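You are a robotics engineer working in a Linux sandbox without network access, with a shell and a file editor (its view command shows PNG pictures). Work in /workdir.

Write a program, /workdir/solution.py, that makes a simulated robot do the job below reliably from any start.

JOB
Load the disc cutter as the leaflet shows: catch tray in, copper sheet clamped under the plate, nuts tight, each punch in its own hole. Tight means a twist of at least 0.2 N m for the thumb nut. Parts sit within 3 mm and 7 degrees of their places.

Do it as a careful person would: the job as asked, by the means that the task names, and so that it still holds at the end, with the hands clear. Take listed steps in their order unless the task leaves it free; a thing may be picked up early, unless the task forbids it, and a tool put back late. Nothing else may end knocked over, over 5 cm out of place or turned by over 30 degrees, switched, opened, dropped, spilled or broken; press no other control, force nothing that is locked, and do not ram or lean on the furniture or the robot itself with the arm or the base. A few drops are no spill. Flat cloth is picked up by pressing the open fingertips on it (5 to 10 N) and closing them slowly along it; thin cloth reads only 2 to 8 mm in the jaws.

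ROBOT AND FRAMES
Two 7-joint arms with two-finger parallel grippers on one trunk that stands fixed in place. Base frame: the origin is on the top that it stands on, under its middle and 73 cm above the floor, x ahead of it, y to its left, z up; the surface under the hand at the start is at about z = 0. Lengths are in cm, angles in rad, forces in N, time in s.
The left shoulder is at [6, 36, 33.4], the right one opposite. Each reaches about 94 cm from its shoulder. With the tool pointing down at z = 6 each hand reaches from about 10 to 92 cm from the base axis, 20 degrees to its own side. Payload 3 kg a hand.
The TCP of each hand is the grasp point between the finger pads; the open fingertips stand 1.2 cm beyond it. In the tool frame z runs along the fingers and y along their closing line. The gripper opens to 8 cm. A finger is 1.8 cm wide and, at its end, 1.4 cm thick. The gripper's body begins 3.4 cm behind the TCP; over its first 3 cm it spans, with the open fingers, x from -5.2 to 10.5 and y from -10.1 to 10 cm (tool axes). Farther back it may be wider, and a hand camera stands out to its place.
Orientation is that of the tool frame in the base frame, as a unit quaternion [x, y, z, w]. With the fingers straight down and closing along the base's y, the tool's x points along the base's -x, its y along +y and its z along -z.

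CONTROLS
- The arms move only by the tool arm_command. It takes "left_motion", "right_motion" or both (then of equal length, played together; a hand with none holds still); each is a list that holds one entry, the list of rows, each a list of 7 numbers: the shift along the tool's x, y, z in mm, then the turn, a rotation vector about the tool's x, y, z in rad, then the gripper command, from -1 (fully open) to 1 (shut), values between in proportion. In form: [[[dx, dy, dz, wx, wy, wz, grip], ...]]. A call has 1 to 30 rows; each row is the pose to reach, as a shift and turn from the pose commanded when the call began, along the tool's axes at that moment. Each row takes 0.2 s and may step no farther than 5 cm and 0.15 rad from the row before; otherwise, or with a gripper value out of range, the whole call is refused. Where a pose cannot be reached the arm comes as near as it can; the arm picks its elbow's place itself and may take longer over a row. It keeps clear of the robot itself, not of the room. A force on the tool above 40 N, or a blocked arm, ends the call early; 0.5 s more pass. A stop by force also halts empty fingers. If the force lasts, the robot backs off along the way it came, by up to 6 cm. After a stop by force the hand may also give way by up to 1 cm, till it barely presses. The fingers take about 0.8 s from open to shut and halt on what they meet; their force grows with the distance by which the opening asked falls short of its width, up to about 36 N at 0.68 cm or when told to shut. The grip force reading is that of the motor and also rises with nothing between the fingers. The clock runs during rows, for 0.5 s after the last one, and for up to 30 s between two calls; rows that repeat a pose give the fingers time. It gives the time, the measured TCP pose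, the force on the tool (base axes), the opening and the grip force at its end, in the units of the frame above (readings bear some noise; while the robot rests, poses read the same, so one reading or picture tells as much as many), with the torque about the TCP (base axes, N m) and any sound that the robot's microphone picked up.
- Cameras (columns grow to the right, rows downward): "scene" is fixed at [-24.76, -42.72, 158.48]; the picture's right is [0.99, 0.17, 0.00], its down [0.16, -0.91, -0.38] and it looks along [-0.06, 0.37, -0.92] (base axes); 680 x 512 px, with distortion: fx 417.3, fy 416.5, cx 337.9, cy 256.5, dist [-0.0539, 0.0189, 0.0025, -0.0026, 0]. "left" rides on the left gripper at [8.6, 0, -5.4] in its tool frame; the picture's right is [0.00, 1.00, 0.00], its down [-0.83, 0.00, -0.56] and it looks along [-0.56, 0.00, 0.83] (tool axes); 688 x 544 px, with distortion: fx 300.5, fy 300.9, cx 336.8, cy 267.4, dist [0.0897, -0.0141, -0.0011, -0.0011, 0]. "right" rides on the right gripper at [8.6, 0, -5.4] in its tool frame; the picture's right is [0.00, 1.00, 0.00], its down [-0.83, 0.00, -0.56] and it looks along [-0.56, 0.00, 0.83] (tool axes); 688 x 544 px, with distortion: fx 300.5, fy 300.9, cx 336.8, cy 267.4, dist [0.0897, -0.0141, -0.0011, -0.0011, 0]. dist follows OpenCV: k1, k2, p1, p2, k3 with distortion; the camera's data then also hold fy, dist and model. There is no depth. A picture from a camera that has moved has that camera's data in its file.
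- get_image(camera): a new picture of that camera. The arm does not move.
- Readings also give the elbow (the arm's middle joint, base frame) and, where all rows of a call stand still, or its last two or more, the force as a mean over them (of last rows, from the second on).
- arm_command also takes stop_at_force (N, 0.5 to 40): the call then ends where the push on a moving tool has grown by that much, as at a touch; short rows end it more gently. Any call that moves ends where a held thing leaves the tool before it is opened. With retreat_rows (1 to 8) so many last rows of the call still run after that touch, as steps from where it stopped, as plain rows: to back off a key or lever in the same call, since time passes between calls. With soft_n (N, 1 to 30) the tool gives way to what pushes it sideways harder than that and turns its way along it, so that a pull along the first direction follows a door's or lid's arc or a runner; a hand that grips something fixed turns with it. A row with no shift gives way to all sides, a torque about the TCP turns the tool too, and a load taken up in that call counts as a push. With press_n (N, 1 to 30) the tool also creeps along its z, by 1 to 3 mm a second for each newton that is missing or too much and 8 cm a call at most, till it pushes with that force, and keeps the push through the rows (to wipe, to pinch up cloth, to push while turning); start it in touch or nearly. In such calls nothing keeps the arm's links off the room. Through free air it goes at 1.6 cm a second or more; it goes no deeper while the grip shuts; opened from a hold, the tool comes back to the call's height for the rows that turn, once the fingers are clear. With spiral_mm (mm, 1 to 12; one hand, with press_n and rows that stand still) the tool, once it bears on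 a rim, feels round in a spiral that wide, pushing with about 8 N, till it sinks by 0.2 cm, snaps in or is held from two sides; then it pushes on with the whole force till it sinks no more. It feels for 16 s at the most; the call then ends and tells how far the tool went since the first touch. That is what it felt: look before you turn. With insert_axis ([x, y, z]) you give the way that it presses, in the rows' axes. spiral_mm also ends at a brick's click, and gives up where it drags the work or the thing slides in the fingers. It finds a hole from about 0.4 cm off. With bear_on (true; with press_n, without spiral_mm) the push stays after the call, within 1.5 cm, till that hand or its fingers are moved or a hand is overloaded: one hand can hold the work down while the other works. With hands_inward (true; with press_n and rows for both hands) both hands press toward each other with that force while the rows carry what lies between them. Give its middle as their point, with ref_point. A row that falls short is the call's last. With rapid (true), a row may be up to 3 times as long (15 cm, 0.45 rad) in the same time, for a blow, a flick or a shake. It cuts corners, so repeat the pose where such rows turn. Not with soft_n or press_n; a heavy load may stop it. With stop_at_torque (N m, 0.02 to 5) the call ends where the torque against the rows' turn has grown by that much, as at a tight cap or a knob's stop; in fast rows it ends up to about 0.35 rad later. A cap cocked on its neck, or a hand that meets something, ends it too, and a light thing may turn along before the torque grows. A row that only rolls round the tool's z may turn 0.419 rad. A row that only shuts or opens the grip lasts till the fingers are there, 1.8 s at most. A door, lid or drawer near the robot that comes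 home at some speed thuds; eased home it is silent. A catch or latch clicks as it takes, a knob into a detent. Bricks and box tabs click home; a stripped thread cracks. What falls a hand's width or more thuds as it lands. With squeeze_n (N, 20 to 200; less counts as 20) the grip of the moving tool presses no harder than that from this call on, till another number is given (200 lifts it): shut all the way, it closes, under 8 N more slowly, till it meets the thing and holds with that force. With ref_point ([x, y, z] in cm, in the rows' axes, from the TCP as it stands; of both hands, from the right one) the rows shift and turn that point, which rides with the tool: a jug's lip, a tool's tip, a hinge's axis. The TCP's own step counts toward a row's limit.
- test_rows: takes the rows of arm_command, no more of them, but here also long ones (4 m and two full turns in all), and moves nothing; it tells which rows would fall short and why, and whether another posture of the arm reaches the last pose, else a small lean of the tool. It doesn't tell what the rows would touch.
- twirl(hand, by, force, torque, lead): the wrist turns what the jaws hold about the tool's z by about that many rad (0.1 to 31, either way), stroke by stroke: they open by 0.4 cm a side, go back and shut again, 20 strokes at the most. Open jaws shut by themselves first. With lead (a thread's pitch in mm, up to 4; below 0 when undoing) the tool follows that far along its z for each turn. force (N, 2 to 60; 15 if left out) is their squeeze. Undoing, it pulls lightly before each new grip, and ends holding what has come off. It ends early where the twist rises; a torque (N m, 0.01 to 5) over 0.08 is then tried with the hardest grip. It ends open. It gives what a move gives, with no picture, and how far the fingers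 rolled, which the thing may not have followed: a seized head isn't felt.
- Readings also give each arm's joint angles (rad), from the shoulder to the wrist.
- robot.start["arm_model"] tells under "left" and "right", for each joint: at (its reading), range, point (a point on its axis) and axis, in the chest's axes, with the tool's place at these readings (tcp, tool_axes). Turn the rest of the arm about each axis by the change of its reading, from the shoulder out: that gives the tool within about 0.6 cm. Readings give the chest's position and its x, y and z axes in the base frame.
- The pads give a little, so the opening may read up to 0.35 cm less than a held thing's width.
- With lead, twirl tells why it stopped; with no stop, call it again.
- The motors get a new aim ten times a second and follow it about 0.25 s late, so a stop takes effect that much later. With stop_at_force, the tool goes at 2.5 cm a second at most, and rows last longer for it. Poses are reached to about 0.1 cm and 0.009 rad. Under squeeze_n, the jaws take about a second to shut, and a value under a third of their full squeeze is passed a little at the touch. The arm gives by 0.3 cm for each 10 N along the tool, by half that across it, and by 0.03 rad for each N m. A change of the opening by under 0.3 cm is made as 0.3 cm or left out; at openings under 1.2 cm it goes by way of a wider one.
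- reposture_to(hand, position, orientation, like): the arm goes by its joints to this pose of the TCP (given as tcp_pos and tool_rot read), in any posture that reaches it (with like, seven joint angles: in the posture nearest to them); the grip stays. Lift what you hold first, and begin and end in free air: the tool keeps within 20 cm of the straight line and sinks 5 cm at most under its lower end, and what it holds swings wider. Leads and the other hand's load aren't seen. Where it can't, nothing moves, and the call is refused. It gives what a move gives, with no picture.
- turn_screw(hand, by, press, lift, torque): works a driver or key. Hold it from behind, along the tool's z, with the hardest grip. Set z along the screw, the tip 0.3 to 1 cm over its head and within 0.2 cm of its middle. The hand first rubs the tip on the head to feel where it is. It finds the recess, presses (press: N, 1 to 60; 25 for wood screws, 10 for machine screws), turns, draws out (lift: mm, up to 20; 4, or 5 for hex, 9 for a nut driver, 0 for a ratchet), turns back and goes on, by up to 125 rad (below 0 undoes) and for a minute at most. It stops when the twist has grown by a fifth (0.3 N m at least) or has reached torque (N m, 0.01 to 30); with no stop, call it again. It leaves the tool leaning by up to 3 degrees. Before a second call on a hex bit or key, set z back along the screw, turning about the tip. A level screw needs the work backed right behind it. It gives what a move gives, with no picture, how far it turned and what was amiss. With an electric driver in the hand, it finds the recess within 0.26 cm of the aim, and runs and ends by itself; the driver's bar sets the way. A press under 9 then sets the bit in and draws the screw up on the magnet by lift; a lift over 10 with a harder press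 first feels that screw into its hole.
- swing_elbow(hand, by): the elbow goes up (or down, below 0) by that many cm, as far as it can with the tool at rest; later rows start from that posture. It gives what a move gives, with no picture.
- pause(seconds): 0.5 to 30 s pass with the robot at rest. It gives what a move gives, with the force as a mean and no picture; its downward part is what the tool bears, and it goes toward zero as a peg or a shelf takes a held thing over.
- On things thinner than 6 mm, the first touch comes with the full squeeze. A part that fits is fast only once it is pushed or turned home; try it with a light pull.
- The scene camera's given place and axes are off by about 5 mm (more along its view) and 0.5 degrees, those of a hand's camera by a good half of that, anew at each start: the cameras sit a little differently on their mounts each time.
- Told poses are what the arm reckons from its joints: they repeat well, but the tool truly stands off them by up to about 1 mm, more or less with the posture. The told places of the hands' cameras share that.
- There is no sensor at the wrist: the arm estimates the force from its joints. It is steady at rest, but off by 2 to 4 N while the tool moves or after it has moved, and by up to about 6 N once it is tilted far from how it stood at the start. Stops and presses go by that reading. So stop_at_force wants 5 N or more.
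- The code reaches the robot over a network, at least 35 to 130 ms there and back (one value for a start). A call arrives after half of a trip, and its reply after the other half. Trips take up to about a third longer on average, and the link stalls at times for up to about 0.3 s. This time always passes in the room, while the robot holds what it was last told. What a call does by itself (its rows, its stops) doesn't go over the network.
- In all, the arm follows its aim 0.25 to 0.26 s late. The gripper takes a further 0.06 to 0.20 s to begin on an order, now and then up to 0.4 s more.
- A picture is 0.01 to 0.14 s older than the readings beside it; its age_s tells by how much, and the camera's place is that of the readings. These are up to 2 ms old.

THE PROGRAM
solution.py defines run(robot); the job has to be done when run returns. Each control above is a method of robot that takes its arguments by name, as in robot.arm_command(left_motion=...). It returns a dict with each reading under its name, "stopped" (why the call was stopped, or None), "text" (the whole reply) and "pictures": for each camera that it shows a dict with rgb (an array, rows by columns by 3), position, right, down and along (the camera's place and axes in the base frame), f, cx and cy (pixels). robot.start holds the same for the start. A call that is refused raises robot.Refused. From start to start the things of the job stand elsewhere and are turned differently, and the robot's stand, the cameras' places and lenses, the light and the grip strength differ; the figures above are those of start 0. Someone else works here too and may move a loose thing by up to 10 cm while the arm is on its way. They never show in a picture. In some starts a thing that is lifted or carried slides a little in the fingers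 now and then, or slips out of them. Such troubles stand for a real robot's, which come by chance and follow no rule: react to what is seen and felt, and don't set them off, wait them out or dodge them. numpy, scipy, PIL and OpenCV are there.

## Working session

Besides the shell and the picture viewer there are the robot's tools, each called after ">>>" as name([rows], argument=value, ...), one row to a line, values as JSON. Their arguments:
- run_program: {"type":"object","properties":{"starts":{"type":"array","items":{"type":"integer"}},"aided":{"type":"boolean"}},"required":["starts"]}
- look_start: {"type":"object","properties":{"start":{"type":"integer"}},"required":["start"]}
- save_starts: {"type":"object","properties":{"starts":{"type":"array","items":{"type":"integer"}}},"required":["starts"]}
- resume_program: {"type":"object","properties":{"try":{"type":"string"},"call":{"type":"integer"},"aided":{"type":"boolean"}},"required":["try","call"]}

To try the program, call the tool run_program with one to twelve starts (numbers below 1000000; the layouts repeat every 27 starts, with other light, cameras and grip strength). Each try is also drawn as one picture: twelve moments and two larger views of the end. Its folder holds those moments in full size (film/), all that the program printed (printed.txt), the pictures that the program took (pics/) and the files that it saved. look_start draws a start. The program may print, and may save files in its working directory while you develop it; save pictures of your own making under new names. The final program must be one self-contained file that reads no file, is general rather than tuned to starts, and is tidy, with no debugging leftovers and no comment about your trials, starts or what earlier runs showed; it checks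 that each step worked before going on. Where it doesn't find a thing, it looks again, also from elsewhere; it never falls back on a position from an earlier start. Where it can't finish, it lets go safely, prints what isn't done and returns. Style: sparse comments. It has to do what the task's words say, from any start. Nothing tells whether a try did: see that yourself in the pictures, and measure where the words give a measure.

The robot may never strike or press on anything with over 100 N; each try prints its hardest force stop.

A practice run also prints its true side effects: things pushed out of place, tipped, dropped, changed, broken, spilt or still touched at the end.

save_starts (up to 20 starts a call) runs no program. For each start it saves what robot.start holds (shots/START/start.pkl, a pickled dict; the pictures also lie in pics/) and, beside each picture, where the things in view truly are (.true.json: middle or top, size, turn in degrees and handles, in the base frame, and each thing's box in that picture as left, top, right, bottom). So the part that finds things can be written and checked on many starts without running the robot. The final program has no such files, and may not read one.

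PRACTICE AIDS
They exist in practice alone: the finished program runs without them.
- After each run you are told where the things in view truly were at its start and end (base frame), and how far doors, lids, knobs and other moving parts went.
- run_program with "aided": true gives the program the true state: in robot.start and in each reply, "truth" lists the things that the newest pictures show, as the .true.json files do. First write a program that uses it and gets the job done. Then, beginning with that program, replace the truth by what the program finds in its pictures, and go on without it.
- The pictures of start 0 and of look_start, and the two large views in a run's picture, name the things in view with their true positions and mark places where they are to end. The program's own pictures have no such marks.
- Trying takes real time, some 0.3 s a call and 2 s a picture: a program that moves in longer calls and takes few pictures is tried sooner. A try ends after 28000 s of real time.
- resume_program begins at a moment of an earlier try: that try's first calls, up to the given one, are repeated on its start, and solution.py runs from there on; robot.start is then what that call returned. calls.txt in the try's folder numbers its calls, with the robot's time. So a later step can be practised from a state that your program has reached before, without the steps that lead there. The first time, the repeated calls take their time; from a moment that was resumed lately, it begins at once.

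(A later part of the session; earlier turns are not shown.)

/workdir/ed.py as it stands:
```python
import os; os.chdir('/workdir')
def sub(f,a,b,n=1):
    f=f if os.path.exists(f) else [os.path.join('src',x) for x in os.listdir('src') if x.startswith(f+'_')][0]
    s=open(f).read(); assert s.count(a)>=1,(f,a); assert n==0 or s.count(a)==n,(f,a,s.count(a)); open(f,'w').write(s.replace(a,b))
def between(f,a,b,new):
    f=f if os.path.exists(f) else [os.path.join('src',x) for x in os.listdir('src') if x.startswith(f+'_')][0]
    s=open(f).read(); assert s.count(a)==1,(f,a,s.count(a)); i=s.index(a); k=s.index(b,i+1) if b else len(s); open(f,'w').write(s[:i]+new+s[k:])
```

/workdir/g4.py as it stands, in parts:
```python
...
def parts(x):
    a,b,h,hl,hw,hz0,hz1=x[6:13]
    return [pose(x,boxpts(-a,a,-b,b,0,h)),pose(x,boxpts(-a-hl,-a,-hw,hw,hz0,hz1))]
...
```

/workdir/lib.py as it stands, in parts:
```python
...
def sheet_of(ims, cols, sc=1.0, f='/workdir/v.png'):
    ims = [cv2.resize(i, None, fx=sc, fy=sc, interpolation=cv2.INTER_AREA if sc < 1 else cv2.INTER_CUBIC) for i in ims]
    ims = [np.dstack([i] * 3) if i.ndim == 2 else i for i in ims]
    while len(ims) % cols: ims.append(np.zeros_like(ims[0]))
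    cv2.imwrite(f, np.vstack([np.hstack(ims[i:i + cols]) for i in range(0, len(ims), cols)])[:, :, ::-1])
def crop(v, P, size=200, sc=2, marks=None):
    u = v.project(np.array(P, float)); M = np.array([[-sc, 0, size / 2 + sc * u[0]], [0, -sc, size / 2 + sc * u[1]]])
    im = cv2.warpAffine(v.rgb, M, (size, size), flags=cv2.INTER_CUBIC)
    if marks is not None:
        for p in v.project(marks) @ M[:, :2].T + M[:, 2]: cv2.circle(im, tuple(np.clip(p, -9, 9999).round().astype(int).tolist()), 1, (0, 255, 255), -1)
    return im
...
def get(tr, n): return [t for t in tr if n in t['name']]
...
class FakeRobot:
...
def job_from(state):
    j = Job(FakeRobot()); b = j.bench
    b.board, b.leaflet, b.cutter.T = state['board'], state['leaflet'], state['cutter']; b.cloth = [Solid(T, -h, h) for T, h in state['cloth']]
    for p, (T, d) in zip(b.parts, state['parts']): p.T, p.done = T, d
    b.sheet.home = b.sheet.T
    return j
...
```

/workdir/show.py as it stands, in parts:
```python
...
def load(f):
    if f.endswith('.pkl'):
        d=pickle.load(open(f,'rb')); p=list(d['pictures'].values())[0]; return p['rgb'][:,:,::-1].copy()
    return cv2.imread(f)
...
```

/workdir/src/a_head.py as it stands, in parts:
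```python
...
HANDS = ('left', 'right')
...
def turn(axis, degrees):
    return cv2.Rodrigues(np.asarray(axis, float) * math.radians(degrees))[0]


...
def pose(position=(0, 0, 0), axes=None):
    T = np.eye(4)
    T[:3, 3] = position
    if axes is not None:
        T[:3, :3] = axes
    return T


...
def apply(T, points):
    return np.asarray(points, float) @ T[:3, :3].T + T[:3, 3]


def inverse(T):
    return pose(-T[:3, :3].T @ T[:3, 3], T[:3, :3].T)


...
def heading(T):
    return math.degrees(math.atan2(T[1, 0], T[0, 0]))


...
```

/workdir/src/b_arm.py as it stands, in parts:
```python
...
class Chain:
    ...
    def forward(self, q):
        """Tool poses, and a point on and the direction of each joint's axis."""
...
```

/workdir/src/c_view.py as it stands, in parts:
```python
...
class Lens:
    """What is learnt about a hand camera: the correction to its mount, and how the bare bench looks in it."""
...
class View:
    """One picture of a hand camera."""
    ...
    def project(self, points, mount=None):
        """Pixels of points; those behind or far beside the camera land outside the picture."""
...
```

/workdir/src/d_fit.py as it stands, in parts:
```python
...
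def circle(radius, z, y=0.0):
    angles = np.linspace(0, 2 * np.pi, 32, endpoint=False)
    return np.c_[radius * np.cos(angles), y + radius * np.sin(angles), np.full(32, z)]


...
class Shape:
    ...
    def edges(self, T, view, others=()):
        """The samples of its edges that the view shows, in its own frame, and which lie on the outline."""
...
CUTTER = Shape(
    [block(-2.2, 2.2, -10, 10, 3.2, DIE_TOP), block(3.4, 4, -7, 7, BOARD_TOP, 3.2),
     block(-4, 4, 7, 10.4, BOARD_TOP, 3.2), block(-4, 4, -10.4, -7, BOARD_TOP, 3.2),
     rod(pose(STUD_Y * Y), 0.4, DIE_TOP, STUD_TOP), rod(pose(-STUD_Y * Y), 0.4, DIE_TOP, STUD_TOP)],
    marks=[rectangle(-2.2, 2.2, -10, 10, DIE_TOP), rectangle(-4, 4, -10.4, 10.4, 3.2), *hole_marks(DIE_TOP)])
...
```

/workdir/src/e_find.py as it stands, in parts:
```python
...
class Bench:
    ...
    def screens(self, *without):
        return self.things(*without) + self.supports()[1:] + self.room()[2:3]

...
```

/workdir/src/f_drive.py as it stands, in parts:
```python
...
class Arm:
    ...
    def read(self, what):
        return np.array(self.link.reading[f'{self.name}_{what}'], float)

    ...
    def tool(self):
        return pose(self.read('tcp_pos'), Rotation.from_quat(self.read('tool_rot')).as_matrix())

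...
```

```bash
cd /workdir && cut -c1-220 runs/019_start13/log.txt | grep -v "NO WAY" | head -150
```

```text
[55 100s cpu26] SURVEY cutter base at[0.0, -0.0, 4.5] tilt 0 s0.00 ERR[-0.08, 0.07, -0.09] truetilt 0 dyaw 0.1 leaflet [16.3, -2.2]
[55 100s cpu26]     catch tray at[-3.3, -20.6, 1.8] tilt 0 s0.69 ERR[-0.12, -0.02, -0.06] truetilt 0 dyaw 0.1
[55 100s cpu26]     copper sheet at[-4.6, 20.0, 2.2] tilt 0 s0.81 ERR[-0.11, 0.11, -0.1] truetilt 0 dyaw 0.0
[55 100s cpu26]     guide plate at[10.5, -0.0, 2.3] tilt 0 s0.74 ERR[-0.05, 0.06, -0.08] truetilt 0 dyaw -0.0
[55 100s cpu26]     thumb nut at[24.6, 31.6, 0.8] tilt 0 s0.71 ERR[-0.21, 0.15, -0.05] truetilt 0
[55 100s cpu26]     thumb nut at[5.9, 26.6, 1.7] tilt 0 s0.68 ERR[-0.14, 0.16, -0.12] truetilt 0
[55 100s cpu26]     10 mm punch at[10.0, 20.0, 3.6] tilt 0 s0.56 ERR[-0.04, 0.06, -0.0] truetilt 0
[55 100s cpu26]     12 mm punch at[10.1, -15.4, 3.6] tilt 0 s0.58 ERR[-0.03, 0.11, -0.0] truetilt 0
[55 100s cpu26]     14 mm punch at[4.4, -27.5, 3.5] tilt 0 s0.60 ERR[-0.09, 0.01, -0.07] truetilt 0
[55 100s cpu26]     16 mm punch at[5.4, 35.3, 2.7] tilt 0 s0.56 ERR[-0.16, 0.12, 0.0] truetilt 0
[55 100s cpu26]     19 mm punch at[24.1, -28.8, 2.7] tilt 0 s0.61 ERR[0.05, -0.02, -0.0] truetilt 0
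[55 100s cpu26]     22 mm punch at[22.4, 24.3, 2.7] tilt 0 s0.59 ERR[0.04, 0.13, -0.01] truetilt 0
[55 100s cpu28] MOVE catch tray left final cost 1.8+0.0+1.3 pick yaw -180 lean 30  place yaw -180 lean 30 grip [-4.85, 0.0, 1.71]
[60 110s cpu28]   track catch tray at[-3.3, -20.5, 1.9] tilt 0 s0.92 ERR[-0.04, 0.1, 0.05] truetilt 0 dyaw 0.1
[63 115s cpu28]   track catch tray at[-3.3, -20.5, 1.9] tilt 0 s0.89 ERR[-0.05, 0.09, 0.07] truetilt 0 dyaw 0.1
[67 121s cpu28]   sight catch tray at[-3.2, -20.4, 9.0] tilt 0 s0.89 ERR[0.03, 0.12, 0.11] truetilt 0 dyaw 0.1 change [0.02, -0.03, 0.0] -0.1 w 1.54 | cutter 
[71 125s cpu28]   sight catch tray at[-7.7, 0.0, 9.1] tilt 0 s0.89 ERR[-0.04, 0.11, 0.03] truetilt 0 dyaw -0.1 change [0.01, 0.0, 0.02] 0.3 w 1.54 | cutter [-0.02, 0.11, -0.08] truetilt 0 dyaw 0.2
[74 129s cpu28]   sight catch tray at[-7.6, 0.0, 4.8] tilt 0 s0.89 ERR[0.02, 0.11, 0.09] truetilt 0 dyaw 0.3 change [0.02, -0.01, -0.02] 0.0 w 1.54 | cutter [-0.02, 0.1, -0.03] truetilt 0 dyaw 0.1
[77 139s cpu28]   stop arm_command {'stop_at_force': 8} | stopped in row 22 (left hand): the force on the tool changed by as much as was asked; the commanded pose now l | tcp [-6.18, -0.03, 3.16] F [-1.2, -1.7, 2.3] w 1.
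[78 142s cpu28]   lower True short [-0.04, -0.05, 0.15] F [-2.4, -2.8, 5.5]
[84 152s cpu28]   seat True catch tray at[-1.4, 0.0, 2.3] tilt 0 s0.83 ERR[-0.08, 0.09, 0.05] truetilt 0 dyaw 0.5 rel [-0.06, -0.01, 1.34]
[84 152s cpu28]   -> DONE catch tray at[-1.4, 0.0, 2.3] tilt 0 s0.83 ERR[-0.08, 0.09, 0.05] truetilt 0 dyaw 0.5
[84 152s cpu29] MOVE copper sheet right final cost 0.4+0.6+1.2 pick yaw -90 lean 0  place yaw 90 lean -0 grip [0.0, 2.0, 0.32]
[87 157s cpu29] REFUSED reposture_to it found no way there; nothing moved
[89 158s cpu29] REFUSED reposture_to it found no way there; nothing moved
[91 160s cpu29] REFUSED reposture_to it found no way there; nothing moved
[93 161s cpu29] REFUSED reposture_to it found no way there; nothing moved
[95 162s cpu29] REFUSED reposture_to it found no way there; nothing moved
[95 162s cpu29]   -> not done copper sheet at[-4.6, 20.0, 2.2] tilt 0 s0.81 ERR[-0.11, 0.11, -0.1] truetilt 0 dyaw 0.0
[95 162s cpu29] MOVE copper sheet right final cost 0.4+0.4+1.2 pick yaw 90 lean -0  place yaw 90 lean -0 grip [0.0, -2.0, 0.32]
[96 162s cpu29] REFUSED reposture_to it found no way there; nothing moved
[98 166s cpu29] REFUSED reposture_to it found no way there; nothing moved
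[100 167s cpu29] REFUSED reposture_to it found no way there; nothing moved
[102 169s cpu29] REFUSED reposture_to it found no way there; nothing moved
[104 170s cpu30] REFUSED reposture_to it found no way there; nothing moved
[104 170s cpu30]   -> not done copper sheet at[-4.6, 20.0, 2.2] tilt 0 s0.81 ERR[-0.11, 0.11, -0.1] truetilt 0 dyaw 0.0
[104 170s cpu30] MOVE copper sheet right final cost 0.0+3.6+1.2 pick yaw 90 lean -0  place yaw 90 lean -0 grip [0.0, 0.0, 0.32]
[105 170s cpu30] REFUSED reposture_to it found no way there; nothing moved
[107 172s cpu30] REFUSED reposture_to it found no way there; nothing moved
[109 174s cpu30] REFUSED reposture_to it found no way there; nothing moved
[111 175s cpu30] REFUSED reposture_to it found no way there; nothing moved
[113 176s cpu30] REFUSED reposture_to it found no way there; nothing moved
[113 176s cpu30]   -> not done copper sheet at[-4.6, 20.0, 2.2] tilt 0 s0.81 ERR[-0.11, 0.11, -0.1] truetilt 0 dyaw 0.0
[113 176s cpu31] MOVE copper sheet right final cost 0.0+3.7+1.2 pick yaw -90 lean 0  place yaw 90 lean -0 grip [0.0, 0.0, 0.32]
[115 179s cpu31] REFUSED reposture_to it found no way there; nothing moved
[117 180s cpu31] REFUSED reposture_to it found no way there; nothing moved
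[119 182s cpu31] REFUSED reposture_to it found no way there; nothing moved
[121 186s cpu31] REFUSED reposture_to it found no way there; nothing moved
[123 188s cpu31] REFUSED reposture_to it found no way there; nothing moved
[123 188s cpu31]   -> not done copper sheet at[-4.6, 20.0, 2.2] tilt 0 s0.81 ERR[-0.11, 0.11, -0.1] truetilt 0 dyaw 0.0
[123 188s cpu31] MOVE copper sheet right final cost 1.0+0.4+1.2 pick yaw -90 lean 15  place yaw 90 lean 15 grip [0.0, 0.0, 0.51]
[125 191s cpu31]   test_rows right hand would fall short: row 3 (row 3: the arm would meet the robot's body; short by 1.4 cm and 0.0 rad; no clear posture reaches the last pose from here; it does with the tool turned by 
[125 191s cpu31]   -> not done copper sheet at[-4.6, 20.0, 2.2] tilt 0 s0.81 ERR[-0.11, 0.11, -0.1] truetilt 0 dyaw 0.0
[125 191s cpu33] MOVE copper sheet right final cost 1.8+0.2+1.2 pick yaw -90 lean 0  place yaw 90 lean -0 grip [0.0, 4.0, 0.67]
[130 196s cpu33]   track copper sheet at[-4.6, 20.0, 2.2] tilt 0 s0.99 ERR[-0.08, 0.07, -0.03] truetilt 0 dyaw -0.1
[133 200s cpu33]   track copper sheet at[-4.6, 20.0, 2.2] tilt 0 s0.97 ERR[-0.08, 0.06, -0.03] truetilt 0 dyaw -0.2
[137 207s cpu33]   sight copper sheet at[-4.6, 19.9, 9.2] tilt 0 s0.97 ERR[-0.09, 0.0, -0.02] truetilt 0 dyaw -0.4 change [-0.02, 0.0, 0.02] 0.1 w 5.36 | cutter 
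[140 213s cpu33]   sight copper sheet at[-0.0, 0.1, 12.2] tilt 0 s0.97 ERR[-0.01, -0.04, -0.03] truetilt 0 dyaw -0.3 change [-0.01, 0.06, -0.02] 0.0 w 5.36 | cutter [-0.09, 0.11, -0.04] truetilt 0 dyaw 0.1
[143 216s cpu33]   sight copper sheet at[-0.1, 0.0, 8.8] tilt 0 s0.97 ERR[-0.05, 0.01, 0.0] truetilt 0 dyaw -0.3 change [-0.01, 0.03, -0.02] -0.1 w 5.36 | cutter [-0.09, 0.11, -0.04] truetilt 0 dyaw 0.1
[145 223s cpu33]   lower True short [-0.01, 0.05, 0.04] F [1.3, 2.5, 1.3]
[151 233s cpu34]   seat False copper sheet at[-0.0, 0.1, 5.2] tilt 1 s0.96 ERR[-0.09, -0.01, -0.02] truetilt 0 dyaw 0.1 rel [0.14, 0.17, 5.13]
[151 233s cpu34]   -> not done copper sheet at[-0.0, 0.1, 5.2] tilt 1 s0.96 ERR[-0.09, -0.01, -0.02] truetilt 0 dyaw 0.1
[151 233s cpu34] MOVE copper sheet right final cost 0.0+1.8+1.2 pick yaw 90 lean 0  place yaw 90 lean 0 grip [0.0, 0.0, 0.32]
[156 238s cpu34]   track copper sheet at[0.0, 0.1, 5.3] tilt 1 s0.93 ERR[-0.08, -0.03, 0.02] truetilt 0 dyaw 0.2
[159 243s cpu34]   track copper sheet at[-0.0, 0.1, 5.2] tilt 0 s0.93 ERR[-0.09, -0.02, -0.03] truetilt 0 dyaw 0.2
[164 251s cpu34]   sight copper sheet at[-0.1, 0.1, 12.1] tilt 0 s0.93 ERR[-0.1, 0.04, -0.02] truetilt 0 dyaw 0.1 change [-0.02, 0.04, 0.04] -0.0 w 5.34 | cutter 
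[167 253s cpu34]   sight copper sheet at[-0.2, -0.0, 12.1] tilt 0 s0.93 ERR[-0.06, -0.03, 0.05] truetilt 0 dyaw 0.1 change [0.01, 0.03, -0.04] -0.0 w 5.34 | cutter [-0.09, 0.07, -0.09] truetilt 0 dyaw -0.1
[170 256s cpu34]   sight copper sheet at[-0.0, 0.0, 8.7] tilt 0 s0.93 ERR[-0.11, 0.02, -0.03] truetilt 0 dyaw 0.1 change [-0.05, -0.01, -0.02] 0.0 w 5.34 | cutter [-0.09, 0.07, -0.09] truetilt 0 dyaw -0.1
[172 263s cpu34]   stop arm_command {'stop_at_force': 7} | stopped in row 24 (right hand): the force on the tool changed by as much as was asked; the commanded pose now  | tcp [0.02, -0.07, 5.57] F [0.7, 2.0, 0.9] w 5.34
[173 264s cpu34]   lower True short [-0.02, 0.0, 0.08] F [0.7, 1.7, 3.2]
[179 274s cpu34]   seat True copper sheet at[-0.1, -0.0, 5.2] tilt 1 s0.94 ERR[-0.14, 0.04, -0.02] truetilt 0 dyaw -0.1 rel [0.12, 0.03, 5.15]
[179 274s cpu34]   -> DONE copper sheet at[-0.1, -0.0, 5.2] tilt 1 s0.94 ERR[-0.14, 0.04, -0.02] truetilt 0 dyaw -0.1
[179 274s cpu35] MOVE guide plate right final cost 2.2+2.8+1.2 pick yaw 90 lean -0  place yaw 90 lean -0 grip [-1.2, 0.0, 1.77]
[184 280s cpu35]   track guide plate at[10.5, -0.1, 2.4] tilt 0 s0.93 ERR[-0.07, 0.0, 0.02] truetilt 0 dyaw -0.1
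[187 284s cpu35]   track guide plate at[10.5, -0.1, 2.4] tilt 0 s0.87 ERR[-0.06, 0.02, -0.02] truetilt 0 dyaw -0.1
[192 292s cpu35]   sight guide plate at[9.2, -0.1, 9.3] tilt 0 s0.87 ERR[-0.04, 0.06, -0.02] truetilt 0 dyaw -0.3 change [0.06, 0.05, 0.0] 0.1 w 4.2 | cutter 
[195 294s cpu35]   sight guide plate at[-0.2, -0.1, 12.9] tilt 0 s0.87 ERR[-0.08, 0.02, 0.01] truetilt 0 dyaw -0.1 change [-0.0, -0.04, -0.04] -0.1 w 4.2 | cutter [-0.26, 0.01, -0.08] truetilt 0 dyaw -0.1
[198 298s cpu35]   sight guide plate at[-0.2, -0.2, 8.8] tilt 1 s0.87 ERR[-0.1, 0.02, -0.0] truetilt 1 dyaw -0.0 change [0.02, 0.04, 0.49] 0.5 w 4.2 | cutter [-0.31, 0.01, -0.08] truetilt 0 dyaw 0.1
[202 302s cpu35]   sight guide plate at[-0.3, -0.1, 12.8] tilt 0 s0.87 ERR[-0.03, 0.0, 0.03] truetilt 0 dyaw -0.1 change [0.0, 0.01, 0.01] 0.0 w 4.2 | cutter [-0.31, 0.01, -0.08] truetilt 0 dyaw 0.1
[205 306s cpu35]   sight guide plate at[-0.2, -0.0, 9.3] tilt 0 s0.87 ERR[-0.06, 0.04, 0.01] truetilt 0 dyaw 0.3 change [0.0, -0.03, -0.0] 0.1 w 4.2 | cutter [-0.31, 0.01, -0.08] truetilt 0 dyaw 0.1
[207 309s cpu35]   stop arm_command {'stop_at_force': 7} | stopped in row 8 (right hand): the force on the tool changed by as much as was asked; the commanded pose now l | tcp [-0.12, -0.07, 10.25] F [0.9, 2.8, -6.7] w 4
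[208 314s cpu35]   stop arm_command {'press_n': 10} | stopped in row 3 (right hand): it sank and bears again, or is held from two sides; the commanded pose is now t | tcp [0.05, -0.08, 7.58] F [0.3, 3.1, -7.0] w 4.2 ["ri
[208 314s cpu35]   lower True short [0.25, -0.03, 0.08] F [0.3, 3.1, -7.0]
[214 324s cpu35]   seat False guide plate at[0.0, -0.1, 5.9] tilt 0 s0.91 ERR[-0.07, 0.01, -0.01] truetilt 0 dyaw -0.4 rel [0.24, 0.04, 5.23]
[214 324s cpu35]   -> not done guide plate at[0.0, -0.1, 5.9] tilt 0 s0.91 ERR[-0.07, 0.01, -0.01] truetilt 0 dyaw -0.4
[214 324s cpu36] MOVE guide plate right final cost 0.7+1.0+1.2 pick yaw 90 lean -0  place yaw 90 lean -0 grip [0.0, 0.0, 1.77]
[219 331s cpu36]   track guide plate at[-0.0, -0.1, 5.9] tilt 0 s0.93 ERR[-0.08, 0.02, 0.02] truetilt 0 dyaw -0.4
[222 336s cpu36]   track guide plate at[0.0, -0.1, 5.9] tilt 0 s0.84 ERR[-0.07, 0.03, -0.0] truetilt 0 dyaw -0.4
[226 342s cpu36]   sight guide plate at[-0.0, -0.1, 12.8] tilt 1 s0.84 ERR[-0.02, -0.01, -0.03] truetilt 1 dyaw -0.4 change [-0.0, 0.05, -0.0] -1.0 w 4.2 | cutter 
[229 344s cpu37]   sight guide plate at[-0.3, -0.1, 12.8] tilt 1 s0.84 ERR[-0.05, 0.03, -0.03] truetilt 1 dyaw -0.4 change [-0.02, -0.01, -0.0] -0.0 w 4.2 | cutter [-0.3, -0.02, -0.09] truetilt 0 dyaw -0.4
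[232 347s cpu37]   sight guide plate at[-0.2, -0.1, 9.3] tilt 0 s0.84 ERR[-0.01, -0.0, 0.0] truetilt 0 dyaw -0.4 change [-0.03, 0.01, -0.01] 0.1 w 4.2 | cutter [-0.3, -0.02, -0.09] truetilt 0 dyaw -0.4
[234 352s cpu37]   stop arm_command {'stop_at_force': 7} | stopped in row 15 (right hand): the force on the tool changed by as much as was asked; the commanded pose now  | tcp [-0.06, -0.07, 9.04] F [-0.1, 4.9, -7.1] w 4
[235 357s cpu37]   stop arm_command {'press_n': 10} | stopped in row 3 (right hand): it sank and bears again, or is held from two sides; the commanded pose is now t | tcp [0.02, -0.11, 8.06] F [-0.1, 4.6, -6.2] w 4.2 ["r
[235 357s cpu37]   lower False short [0.2, 0.04, 1.07] F [-0.1, 4.6, -6.2]
[236 358s cpu37]   stop arm_command {'stop_at_force': 15} | stopped in row 3 (right hand): the force on the tool changed by as much as was asked; the commanded pose now l | tcp [0.01, -0.19, 8.05] F [-0.8, 0.0, -7.5] w 4
[239 360s cpu37]   sight guide plate at[-0.3, -0.1, 12.8] tilt 4 s0.84 ERR[-0.09, -0.01, 0.0] truetilt 4 dyaw 0.3 change [0.02, 0.01, 0.06] 4.9 w 4.2 | cutter [-0.2, 0.08, -0.09] truetilt 0 dyaw -0.4
[242 364s cpu37]   sight guide plate at[-0.2, -0.1, 9.3] tilt 0 s0.84 ERR[-0.09, 0.05, 0.03] truetilt 0 dyaw -0.1 change [0.03, 0.0, -0.04] 0.1 w 4.2 | cutter [-0.2, 0.08, -0.09] truetilt 0 dyaw -0.4
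[244 367s cpu37]   stop arm_command {'stop_at_force': 7} | stopped in row 7 (right hand): the force on the tool changed by as much as was asked; the commanded pose now l | tcp [-0.12, -0.21, 9.72] F [0.9, 1.7, -7.8] w 4.
[245 379s cpu37]   stop arm_command {'press_n': 10} | stopped in row 3 (right hand): it sank and bears again, or is held from two sides; the commanded pose is now t | tcp [-0.01, -0.32, 6.92] F [0.5, 4.5, -3.9] w 4.2 ["r
[245 379s cpu37]   lower True short [0.14, -0.12, -0.08] F [0.5, 4.5, -3.9]
[251 389s cpu37]   seat True guide plate at[-0.1, -0.2, 5.8] tilt 0 s0.90 ERR[-0.05, 0.05, -0.04] truetilt 0 dyaw 0.0 rel [0.02, -0.04, 5.22]
[251 389s cpu37]   -> DONE guide plate at[-0.1, -0.2, 5.8] tilt 0 s0.90 ERR[-0.05, 0.05, -0.04] truetilt 0 dyaw 0.0
[251 389s cpu37] MOVE thumb nut left final cost 0.0+0.0+0.2 pick yaw -59 lean 0  place yaw -60 lean -0 grip [0.0, 0.0, 1.42]
[257 398s cpu37]   track thumb nut at[24.6, 31.5, 0.8] tilt 0 s0.92 ERR[-0.19, 0.09, -0.08] truetilt 0
[260 402s cpu37]   track thumb nut at[24.6, 31.5, 0.8] tilt 0 s0.88 ERR[-0.2, 0.1, -0.04] truetilt 0
[265 410s cpu38]   sight thumb nut at[24.6, 31.4, 7.7] tilt 1 s0.88 ERR[-0.12, 0.09, -0.03] truetilt 0 change [-0.1, -0.08, 0.09] -0.7 w 2.51 | cutter 
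[269 415s cpu38]   sight thumb nut at[-0.1, -9.0, 14.7] tilt 1 s0.88 ERR[0.04, -0.09, -0.14] truetilt 0 change [-0.13, 0.01, 0.19] -0.5 w 2.49 | cutter [-0.05, 0.03, -0.1] truetilt 0 dyaw 0.2
[273 418s cpu38]   sight thumb nut at[-0.0, -8.7, 15.0] tilt 0 s0.88 ERR[0.1, -0.06, -0.07] truetilt 1 change [0.05, 0.04, 0.0] -0.1 w 2.49 | cutter [-0.05, 0.05, -0.05] truetilt 0 dyaw 0.2
[276 423s cpu38]   sight thumb nut at[-0.1, -8.7, 9.5] tilt 0 s0.88 ERR[0.11, 0.03, -0.1] truetilt 1 change [-0.01, -0.0, -0.01] -0.2 w 2.49 | cutter [-0.07, 0.05, -0.04] truetilt 0 dyaw 0.1
[278 428s cpu38]   stop arm_command {'stop_at_force': 7} | stopped in row 14 (left hand): the force on the tool changed by as much as was asked; the commanded pose now l | tcp [-0.15, -8.66, 8.72] F [-1.2, -2.8, -0.7] w 
[278 428s cpu38]   lower True short [0.05, -0.02, -0.18] F [-1.2, -2.8, -0.7]
[284 436s cpu38]   seat True thumb nut at[-0.1, -8.7, 7.9] tilt 1 s0.88 ERR[-0.02, 0.07, -0.08] truetilt 0 rel [0.02, -8.59, 7.08]
[284 436s cpu38]   -> DONE thumb nut at[-0.1, -8.7, 7.9] tilt 1 s0.88 ERR[-0.02, 0.07, -0.08] truetilt 0
[284 436s cpu38] MOVE thumb nut right final cost 0.0+0.3+0.2 pick yaw 157 lean 0  place yaw 120 lean 0 grip [0.0, 0.0, 1.42]
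[285 439s cpu39]   -> not done thumb nut at[5.9, 26.6, 1.7] tilt 0 s0.68 ERR[-0.14, 0.16, -0.12] truetilt 0
[285 439s cpu39] MOVE thumb nut right final cost 0.0+0.6+0.2 pick yaw -23 lean -0  place yaw 120 lean 0 grip [0.0, 0.0, 1.42]
[285 439s cpu39]   -> not done thumb nut at[5.9, 26.6, 1.7] tilt 0 s0.68 ERR[-0.14, 0.16, -0.12] truetilt 0
[285 439s cpu39] MOVE thumb nut right final cost 0.0+1.0+0.2 pick yaw -38 lean -0  place yaw 120 lean 0 grip [0.0, 0.0, 1.42]
[285 439s cpu39]   -> not done thumb nut at[5.9, 26.6, 1.7] tilt 0 s0.68 ERR[-0.14, 0.16, -0.12] truetilt 0
[285 439s cpu40] MOVE thumb nut right final cost 0.0+1.5+0.2 pick yaw -53 lean -0  place yaw 120 lean 0 grip [0.0, 0.0, 1.42]
[285 439s cpu40]   -> not done thumb nut at[5.9, 26.6, 1.7] tilt 0 s0.68 ERR[-0.14, 0.16, -0.12] truetilt 0
[285 439s cpu40] MOVE thumb nut right final cost 0.0+2.7+0.2 pick yaw 142 lean 0  place yaw 120 lean 0 grip [0.0, 0.0, 1.42]
[285 439s cpu40]   -> not done thumb nut at[5.9, 26.6, 1.7] tilt 0 s0.68 ERR[-0.14, 0.16, -0.12] truetilt 0
[285 439s cpu41] MOVE thumb nut right final cost 0.0+2.8+0.2 pick yaw 172 lean 0  place yaw 120 lean 0 grip [0.0, 0.0, 1.42]
[285 439s cpu41]   -> not done thumb nut at[5.9, 26.6, 1.7] tilt 0 s0.68 ERR[-0.14, 0.16, -0.12] truetilt 0
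[285 439s cpu41] MOVE thumb nut right final cost 0.0+2.8+0.2 pick yaw -173 lean 0  place yaw 120 lean 0 grip [0.0, 0.0, 1.42]
[285 439s cpu41]   -> not done thumb nut at[5.9, 26.6, 1.7] tilt 0 s0.68 ERR[-0.14, 0.16, -0.12] truetilt 0
[285 439s cpu41] MOVE thumb nut right final cost 0.0+2.9+0.2 pick yaw 7 lean -0  place yaw 120 lean 0 grip [0.0, 0.0, 1.42]
[285 439s cpu42]   -> not done thumb nut at[5.9, 26.6, 1.7] tilt 0 s0.68 ERR[-0.14, 0.16, -0.12] truetilt 0
[285 439s cpu42] MOVE thumb nut right final cost 0.0+2.9+0.2 pick yaw -8 lean -0  place yaw 120 lean 0 grip [0.0, 0.0, 1.42]
[285 439s cpu42]   -> not done thumb nut at[5.9, 26.6, 1.7] tilt 0 s0.68 ERR[-0.14, 0.16, -0.12] truetilt 0
[285 439s cpu42] MOVE thumb nut right final cost 0.8+1.8+0.2 pick yaw 127 lean 0  place yaw 120 lean 0 grip [0.0, 0.0, 1.7]
[285 439s cpu43]   -> not done thumb nut at[5.9, 26.6, 1.7] tilt 0 s0.68 ERR[-0.14, 0.16, -0.12] truetilt 0
[285 439s cpu43] MOVE thumb nut right final cost 1.4+1.7+0.2 pick yaw -68 lean -0  place yaw 120 lean 0 grip [-0.45, 0.0, 1.6]
[291 454s cpu43]   track thumb nut at[6.0, 26.5, 1.7] tilt 0 s0.84 ERR[-0.1, 0.05, -0.06] truetilt 0
[294 459s cpu43]   track thumb nut at[6.0, 26.5, 1.7] tilt 0 s0.80 ERR[-0.11, 0.05, -0.03] truetilt 0
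[296 463s cpu43]   stop arm_command {'stop_at_force': 18} | stopped in row 14 (right hand): the held thing left the tool; the commanded pose is now the measured one | tcp [5.87, 26.91, 8.67] F [0.8, 2.9, -0.9] w 0.0 ["ri
[296 463s cpu43] TROUBLE a part slipped out of the fingers
[298 468s cpu44] TROUBLE the right arm found no way back
[298 468s cpu45] TROUBLE the right arm found no way back
[298 468s cpu46] TROUBLE the right arm found no way back
[298 468s cpu47] TROUBLE the right arm found no way back
[298 468s cpu48] TROUBLE the right arm found no way back
[298 468s cpu48] END
```

```bash
cd /workdir && ls runs/019_start13 runs/019_start13/pics | head -30; cat >> lib.py <<'EOF'
def run_views(run):
    """Views of a dev run, each with .m (meta); lenses as they were at the end."""
    import json
    from PIL import Image
    d = glob.glob(f'/workdir/runs/{run}')[0]; P = pickle.load(open(d + '/views.pkl', 'rb')); lenses = {h: Lens() for h in HANDS}; out = {}
    for m in P['views']: lenses[m['hand']].mount, lenses[m['hand']].white = m['mount'], m['white']
    class Lazy(dict):
        def __missing__(s, n):
            m = s.meta[n]; f = f"{d}/pics/{n:03d}_{m['hand']}"
            pic = json.load(open(f + '.json')); pic['rgb'] = np.array(Image.open(f + '.png').convert('RGB'))
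            v = View(pic, lenses[m['hand']], m['tool'], m['width']); v.m, v.n = m, n; s[n] = v; return v
    out = Lazy(); out.meta = {m['n']: m for m in P['views']}; out.start = P['start']; out.lenses = lenses
    return out
def job_at(V, n):
    FakeRobot.__init__ = lambda s: setattr(s, 'start', dict(V.start))
    m = V.meta[n]; j = job_from(m['state'])
    for a, q in zip((j.left, j.right), m['joints']):
        j.link.reading[a.name + '_joint angles'] = q; T = a.chain.forward(np.array(q)[None])[0][0]
        j.link.reading[a.name + '_tcp_pos'], j.link.reading[a.name + '_tool_rot'] = T[:3, 3], Rotation.from_matrix(T[:3, :3]).as_quat()
        a.lens = V.lenses[a.name]
    return j
EOF
cat > t.py <<'EOF'
exec(open('lib.py').read())
V = run_views('019_start13')
print([(n, m['tag']) for n, m in V.meta.items()])
ims=[]
for n in (195,198,214,151):
    v=V[n]; j=job_at(V,n); b=j.bench
    if v.m['held']: p=b.parts[v.m['held']]; p.T=v.tool@inverse(v.m['grip'])
    t=get(v.m['truth'],'cutter base')[0]; C=pose(np.array(t['centre'])*[1,1,0],turn(Z,t['yaw']-90))
    print(t['yaw'], (b.cutter.T[:3,3]-C[:3,3]).round(2), heading(b.cutter.T))
    e,o=CUTTER.edges(b.cutter.T,v,b.screens(b.cutter))
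    im=v.rgb.copy(); im=cv2.resize(im,None,fx=1.3,fy=1.3,interpolation=cv2.INTER_CUBIC)
    for u in v.project(apply(b.cutter.T,e[:,0])): cv2.circle(im,tuple(((u+.5)*1.3-.5).round().astype(int).tolist()),1,(0,255,255),-1)
    ims.append(im[::-1,::-1])
sheet_of(ims,2)
EOF
python3 t.py
```

```text
runs/019_start13:
calls.txt
film
film.png
log.txt
pics
printed.txt
solution.py
views.pkl

runs/019_start13/pics:
000_left.json
000_left.png
000_right.json
000_right.png
000_scene.json
000_scene.png
007_right.json
007_right.png
010_right.json
010_right.png
014_right.json
014_right.png
017_right.json
017_right.png
021_right.json
021_right.png
025_right.json
025_right.png
028_right.json
[(6, 'view_from'), (9, 'view_from'), (12, 'view_from'), (15, 'view_from'), (18, 'view_from'), (21, 'view_from'), (24, 'view_from'), (27, 'view_from'), (31, 'view_from'), (34, 'view_from'), (37, 'view_from'), (40, 'view_from'), (43, 'view_from'), (46, 'view_from'), (49, 'view_from'), (52, 'view_from'), (55, 'view_from'), (60, 'reach_for'), (63, 'reach_for'), (67, 'sight'), (71, 'sight'), (74, 'sight'), (84, 'view_from'), (130, 'reach_for'), (133, 'reach_for'), (137, 'sight'), (140, 'sight'), (143, 'sight'), (151, 'view_from'), (156, 'reach_for'), (159, 'reach_for'), (164, 'sight'), (167, 'sight'), (170, 'sight'), (179, 'view_from'), (184, 'reach_for'), (187, 'reach_for'), (192, 'sight'), (195, 'sight'), (198, 'sight'), (202, 'sight'), (205, 'sight'), (214, 'view_from'), (219, 'reach_for'), (222, 'reach_for'), (226, 'sight'), (229, 'sight'), (232, 'sight'), (239, 'sight'), (242, 'sight'), (251, 'view_from'), (257, 'reach_for'), (260, 'reach_for'), (265, 'sight'), (269, 'sight'), (273, 'sight'), (276, 'sight'), (284, 'view_from'), (291, 'reach_for'), (294, 'reach_for')]Traceback (most recent call last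):
  File "/workdir/t.py", line 6, in <module>
    v=V[n]; j=job_at(V,n); b=j.bench
      ~^^^
  File "<string>", line 117, in __missing__
FileNotFoundError: [Errno 2] No such file or directory: '/workdir/runs/019_start13/pics/195_right.json'
```

```bash
cd /workdir && python3 - <<'EOF'
from ed import *
sub('lib.py', """m = s.meta[n]; f = f"{d}/pics/{n:03d}_{m['hand']}\"""", """m = s.meta[n]; f = files[list(s.meta).index(n)][:-4]; assert m['hand'] in f""")
sub('lib.py', "    class Lazy(dict):", "    files = sorted((f for f in glob.glob(d + '/pics/*.png') if not f.split('/')[-1].startswith('000')), key=lambda f: int(f.split('/')[-1].split('_')[0]))[-len(P['views']):]\n    class Lazy(dict):")
EOF
sed -i 's/^print(\[(n.*$//' t.py; python3 t.py; head -30 runs/019_start13/calls.txt | cut -c1-150
```

```text
-90.0 [-0.25  0.01 -0.03] -0.05461968154543374
-90.0 [-0.25  0.01 -0.03] -0.05461968154543374
-90.0 [-0.3   0.01 -0.03] 0.07036142391909622
-90.0 [-0.08  0.11  0.01] 0.12504242586482922
1 1.0 s arm_command
2 1.8 s arm_command
3 3.1 s reposture_to
4 4.3 s reposture_to
5 5.2 s arm_command
6 5.3 s get_image
7 7.3 s reposture_to
8 8.1 s arm_command
9 8.2 s get_image
10 9.5 s reposture_to
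11 10.3 s arm_command
12 10.5 s get_image
13 14.4 s reposture_to
14 15.2 s arm_command
15 15.3 s get_image
16 18.4 s reposture_to
17 19.3 s arm_command
18 19.4 s get_image
19 22.1 s reposture_to
20 22.9 s arm_command
21 23.0 s get_image
22 25.9 s reposture_to
23 26.8 s arm_command
24 26.9 s get_image
25 29.8 s reposture_to
26 30.6 s arm_command
27 30.7 s get_image
28 34.2 s reposture_to
29 36.0 s reposture_to
30 36.8 s arm_command
```

View /workdir/v.png

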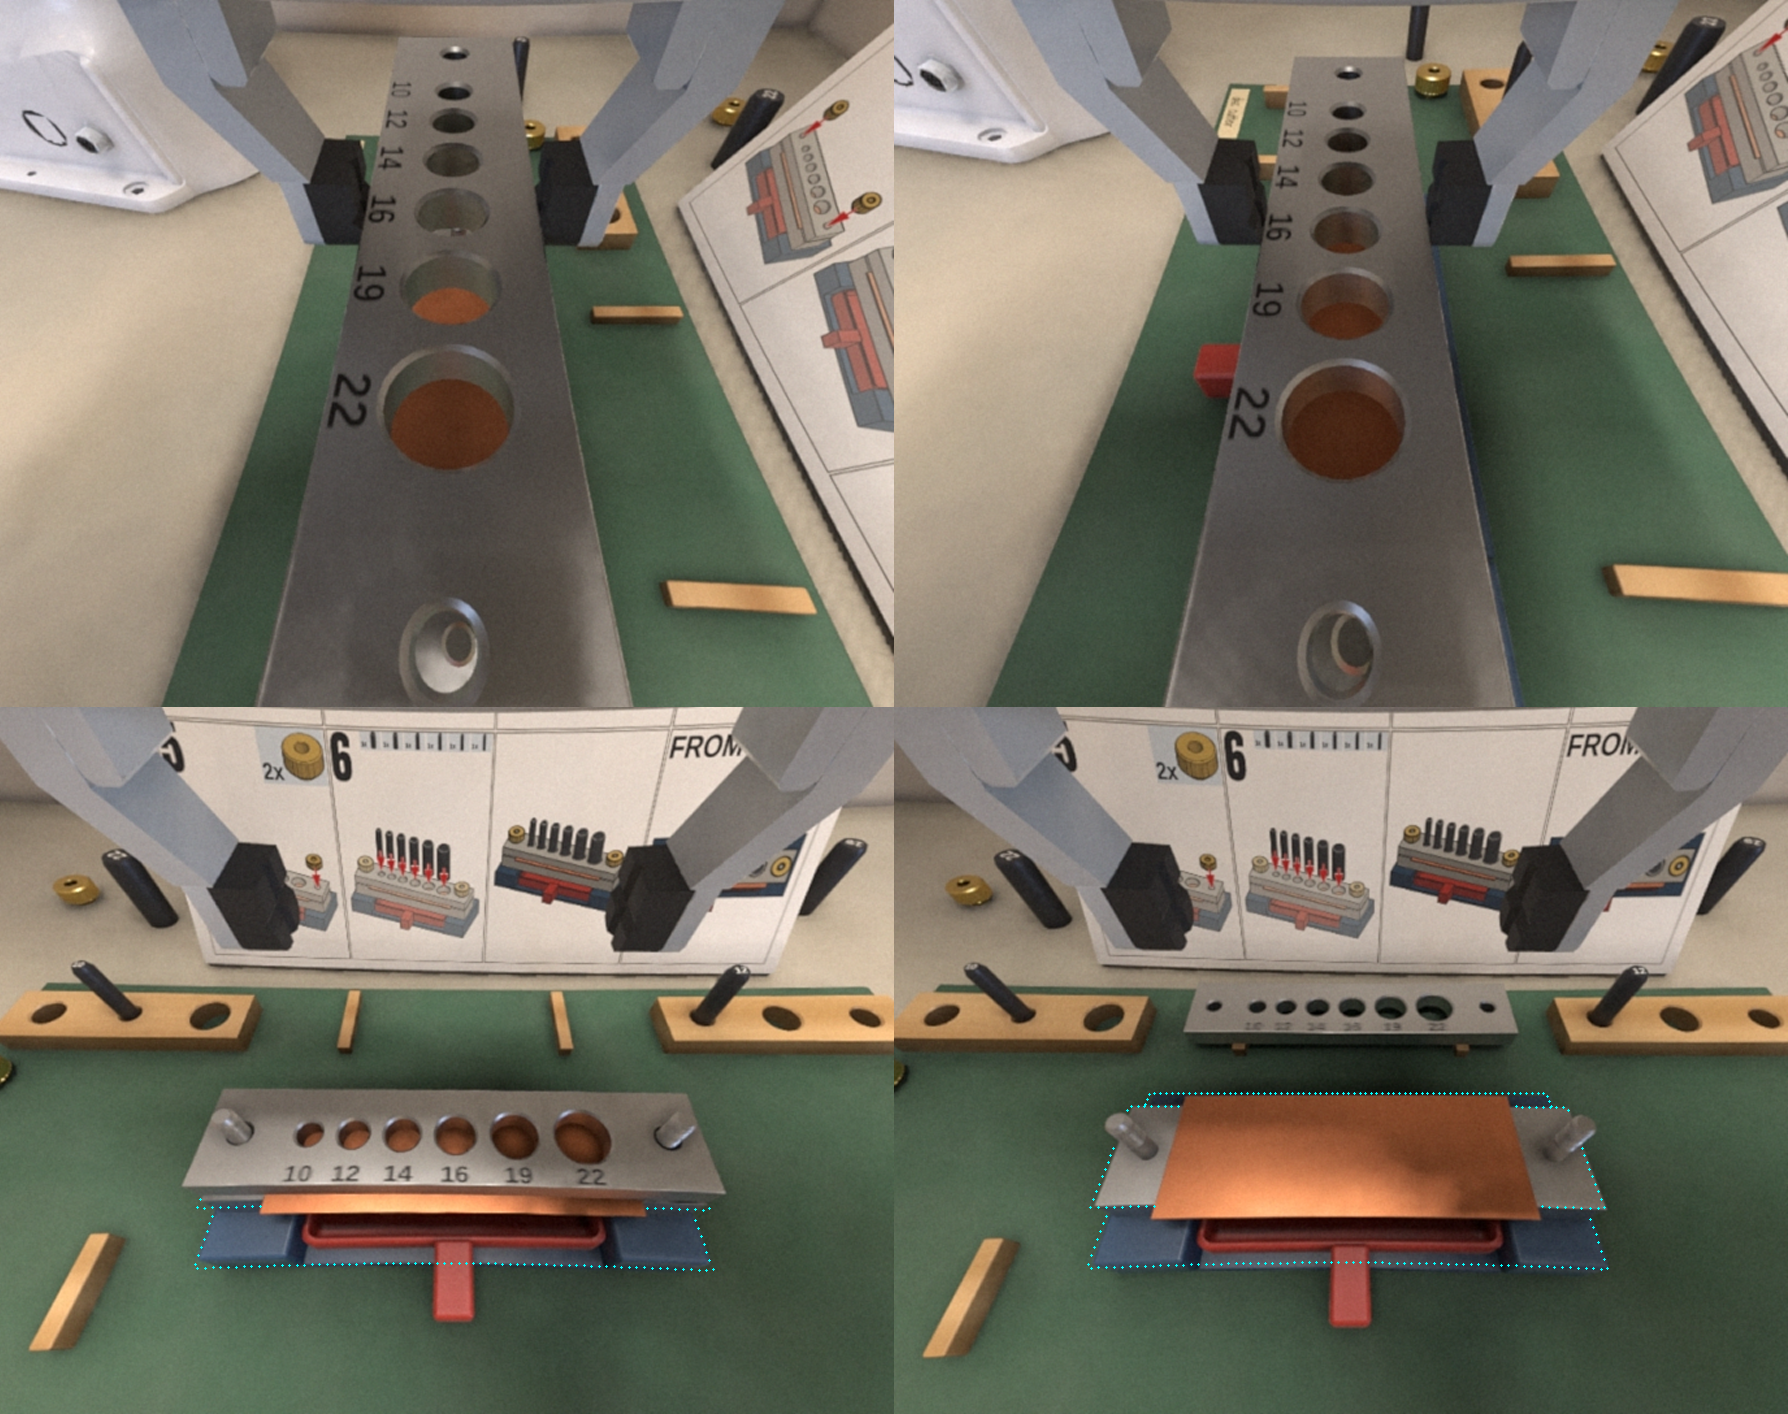

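```bash
cd /workdir && cat > t.py <<'EOF'
exec(open('lib.py').read())
V = run_views('019_start13')
for n,m in V.meta.items():
    if n<140: continue
    s=get(m['truth'],'copper'); c=get(m['truth'],'cutter base'); p=get(m['truth'],'guide plate')
    print(n,m['tag'],[(np.round(t['centre'],2).tolist(),t['yaw'],t['tilt']) for t in s+c+p])
ims=[]
for n in (179,151):
    v=V[n]; j=job_at(V,n); b=j.bench
    t=get(v.m['truth'],'cutter base')[0]; C=pose(np.array(t['centre'])*[1,1,0],turn(Z,t['yaw']+90))
    e,o=CUTTER.edges(C,v,b.screens(b.cutter))
    for y in (8.5,-8.5):
        ims.append(crop(v,apply(C,(-1,y,4.5)),700,5,apply(C,e[:,0])))
sheet_of(ims,2)
EOF
python3 t.py
```

```text
140 sight [([28.5, 9.3, 12.2], 90.0, 0), ([28.6, 9.1, 4.5], -90.0, 0), ([39.1, 9.1, 2.3], -90.0, 0)]
143 sight [([28.5, 9.2, 8.7], 90.0, 0), ([28.6, 9.1, 4.5], -90.0, 0), ([39.1, 9.1, 2.3], -90.0, 0)]
151 view_from [([28.6, 9.3, 5.2], 90.0, 0), ([28.6, 9.1, 4.5], -90.0, 0), ([39.1, 9.1, 2.3], -90.0, 0)]
156 reach_for [([28.6, 9.3, 5.2], 90.0, 0), ([28.6, 9.1, 4.5], -90.0, 0), ([39.1, 9.1, 2.3], -90.0, 0)]
159 reach_for [([28.6, 9.3, 5.2], 90.0, 0), ([28.6, 9.1, 4.5], -90.0, 0), ([39.1, 9.1, 2.3], -90.0, 0)]
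164 sight [([28.5, 9.2, 12.1], 90.0, 0), ([28.6, 9.1, 4.5], -90.0, 0), ([39.1, 9.1, 2.3], -90.0, 0)]
167 sight [([28.4, 9.2, 12.0], 90.0, 0), ([28.6, 9.1, 4.5], -90.0, 0), ([39.1, 9.1, 2.3], -90.0, 0)]
170 sight [([28.6, 9.2, 8.7], 90.0, 0), ([28.6, 9.1, 4.5], -90.0, 0), ([39.1, 9.1, 2.3], -90.0, 0)]
179 view_from [([28.6, 9.1, 5.2], 90.0, 0), ([28.6, 9.1, 4.5], -90.0, 0), ([39.1, 9.1, 2.3], -90.0, 0)]
184 reach_for [([28.6, 9.1, 5.2], 90.0, 0), ([28.6, 9.1, 4.5], -90.0, 0), ([39.1, 9.1, 2.3], -90.0, 0)]
187 reach_for [([28.6, 9.1, 5.2], 90.0, 0), ([28.6, 9.1, 4.5], -90.0, 0), ([39.1, 9.1, 2.3], -90.0, 0)]
192 sight [([28.6, 9.1, 5.2], 90.0, 0), ([28.6, 9.1, 4.5], -90.0, 0), ([37.8, 9.0, 9.2], -90.0, 0)]
195 sight [([28.6, 9.1, 5.2], 90.0, 0), ([28.6, 9.1, 4.5], -90.0, 0), ([28.4, 9.1, 12.8], -90.0, 0)]
198 sight [([28.6, 9.1, 5.2], 90.0, 0), ([28.6, 9.1, 4.5], -90.0, 0), ([28.4, 9.0, 8.7], -90.0, 1)]
202 sight [([28.6, 9.1, 5.2], 90.0, 0), ([28.6, 9.1, 4.5], -90.0, 0), ([28.3, 9.1, 12.7], -90.0, 0)]
205 sight [([28.6, 9.1, 5.2], 90.0, 0), ([28.6, 9.1, 4.5], -90.0, 0), ([28.4, 9.1, 9.2], -90.0, 0)]
214 view_from [([28.5, 9.1, 5.2], 90.0, 0), ([28.6, 9.1, 4.5], -90.0, 0), ([28.6, 9.1, 5.8], -90.0, 0)]
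219 reach_for [([28.5, 9.1, 5.2], 90.0, 0), ([28.6, 9.1, 4.5], -90.0, 0), ([28.6, 9.1, 5.8], -90.0, 0)]
222 reach_for [([28.5, 9.1, 5.2], 90.0, 0), ([28.6, 9.1, 4.5], -90.0, 0), ([28.6, 9.1, 5.8], -90.0, 0)]
226 sight [([28.5, 9.1, 5.2], 90.0, 0), ([28.6, 9.1, 4.5], -90.0, 0), ([28.5, 9.1, 12.8], -90.0, 1)]
229 sight [([28.5, 9.1, 5.2], 90.0, 0), ([28.6, 9.1, 4.5], -90.0, 0), ([28.3, 9.1, 12.8], -90.0, 1)]
232 sight [([28.5, 9.1, 5.2], 90.0, 0), ([28.6, 9.1, 4.5], -90.0, 0), ([28.3, 9.1, 9.2], -90.0, 0)]
239 sight [([28.4, 9.0, 5.2], 90.0, 0), ([28.5, 9.0, 4.5], -90.0, 0), ([28.3, 9.1, 12.7], -91.0, 4)]
242 sight [([28.4, 9.0, 5.2], 90.0, 0), ([28.5, 9.0, 4.5], -90.0, 0), ([28.4, 9.0, 9.2], -90.0, 0)]
251 view_from [([29.7, 9.3, 5.2], 80.0, 0), ([28.5, 9.0, 4.5], -90.0, 0), ([28.5, 8.9, 5.8], -90.0, 0)]
257 reach_for [([29.7, 9.3, 5.2], 80.0, 0), ([28.5, 9.0, 4.5], -90.0, 0), ([28.5, 8.9, 5.8], -90.0, 0)]
260 reach_for [([29.7, 9.3, 5.2], 80.0, 0), ([28.5, 9.0, 4.5], -90.0, 0), ([28.5, 8.9, 5.8], -90.0, 0)]
265 sight [([29.7, 9.3, 5.2], 80.0, 0), ([28.5, 9.0, 4.5], -90.0, 0), ([28.5, 8.9, 5.8], -90.0, 0)]
269 sight [([29.7, 9.3, 5.2], 80.0, 0), ([28.5, 9.0, 4.5], -90.0, 0), ([28.5, 8.9, 5.8], -90.0, 0)]
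273 sight [([29.7, 9.3, 5.2], 80.0, 0), ([28.5, 9.0, 4.5], -90.0, 0), ([28.5, 8.9, 5.8], -90.0, 0)]
276 sight [([29.7, 9.3, 5.2], 80.0, 0), ([28.5, 9.0, 4.5], -90.0, 0), ([28.5, 8.9, 5.8], -90.0, 0)]
284 view_from [([29.7, 9.3, 5.2], 80.0, 0), ([28.4, 9.0, 4.5], -90.0, 0), ([28.5, 8.9, 5.8], -90.0, 0)]
291 reach_for [([29.7, 9.3, 5.2], 80.0, 0), ([28.4, 9.0, 4.5], -90.0, 0), ([28.5, 8.9, 5.8], -90.0, 0)]
294 reach_for [([29.7, 9.3, 5.2], 80.0, 0), ([28.4, 9.0, 4.5], -90.0, 0), ([28.5, 8.9, 5.8], -90.0, 0)]
```

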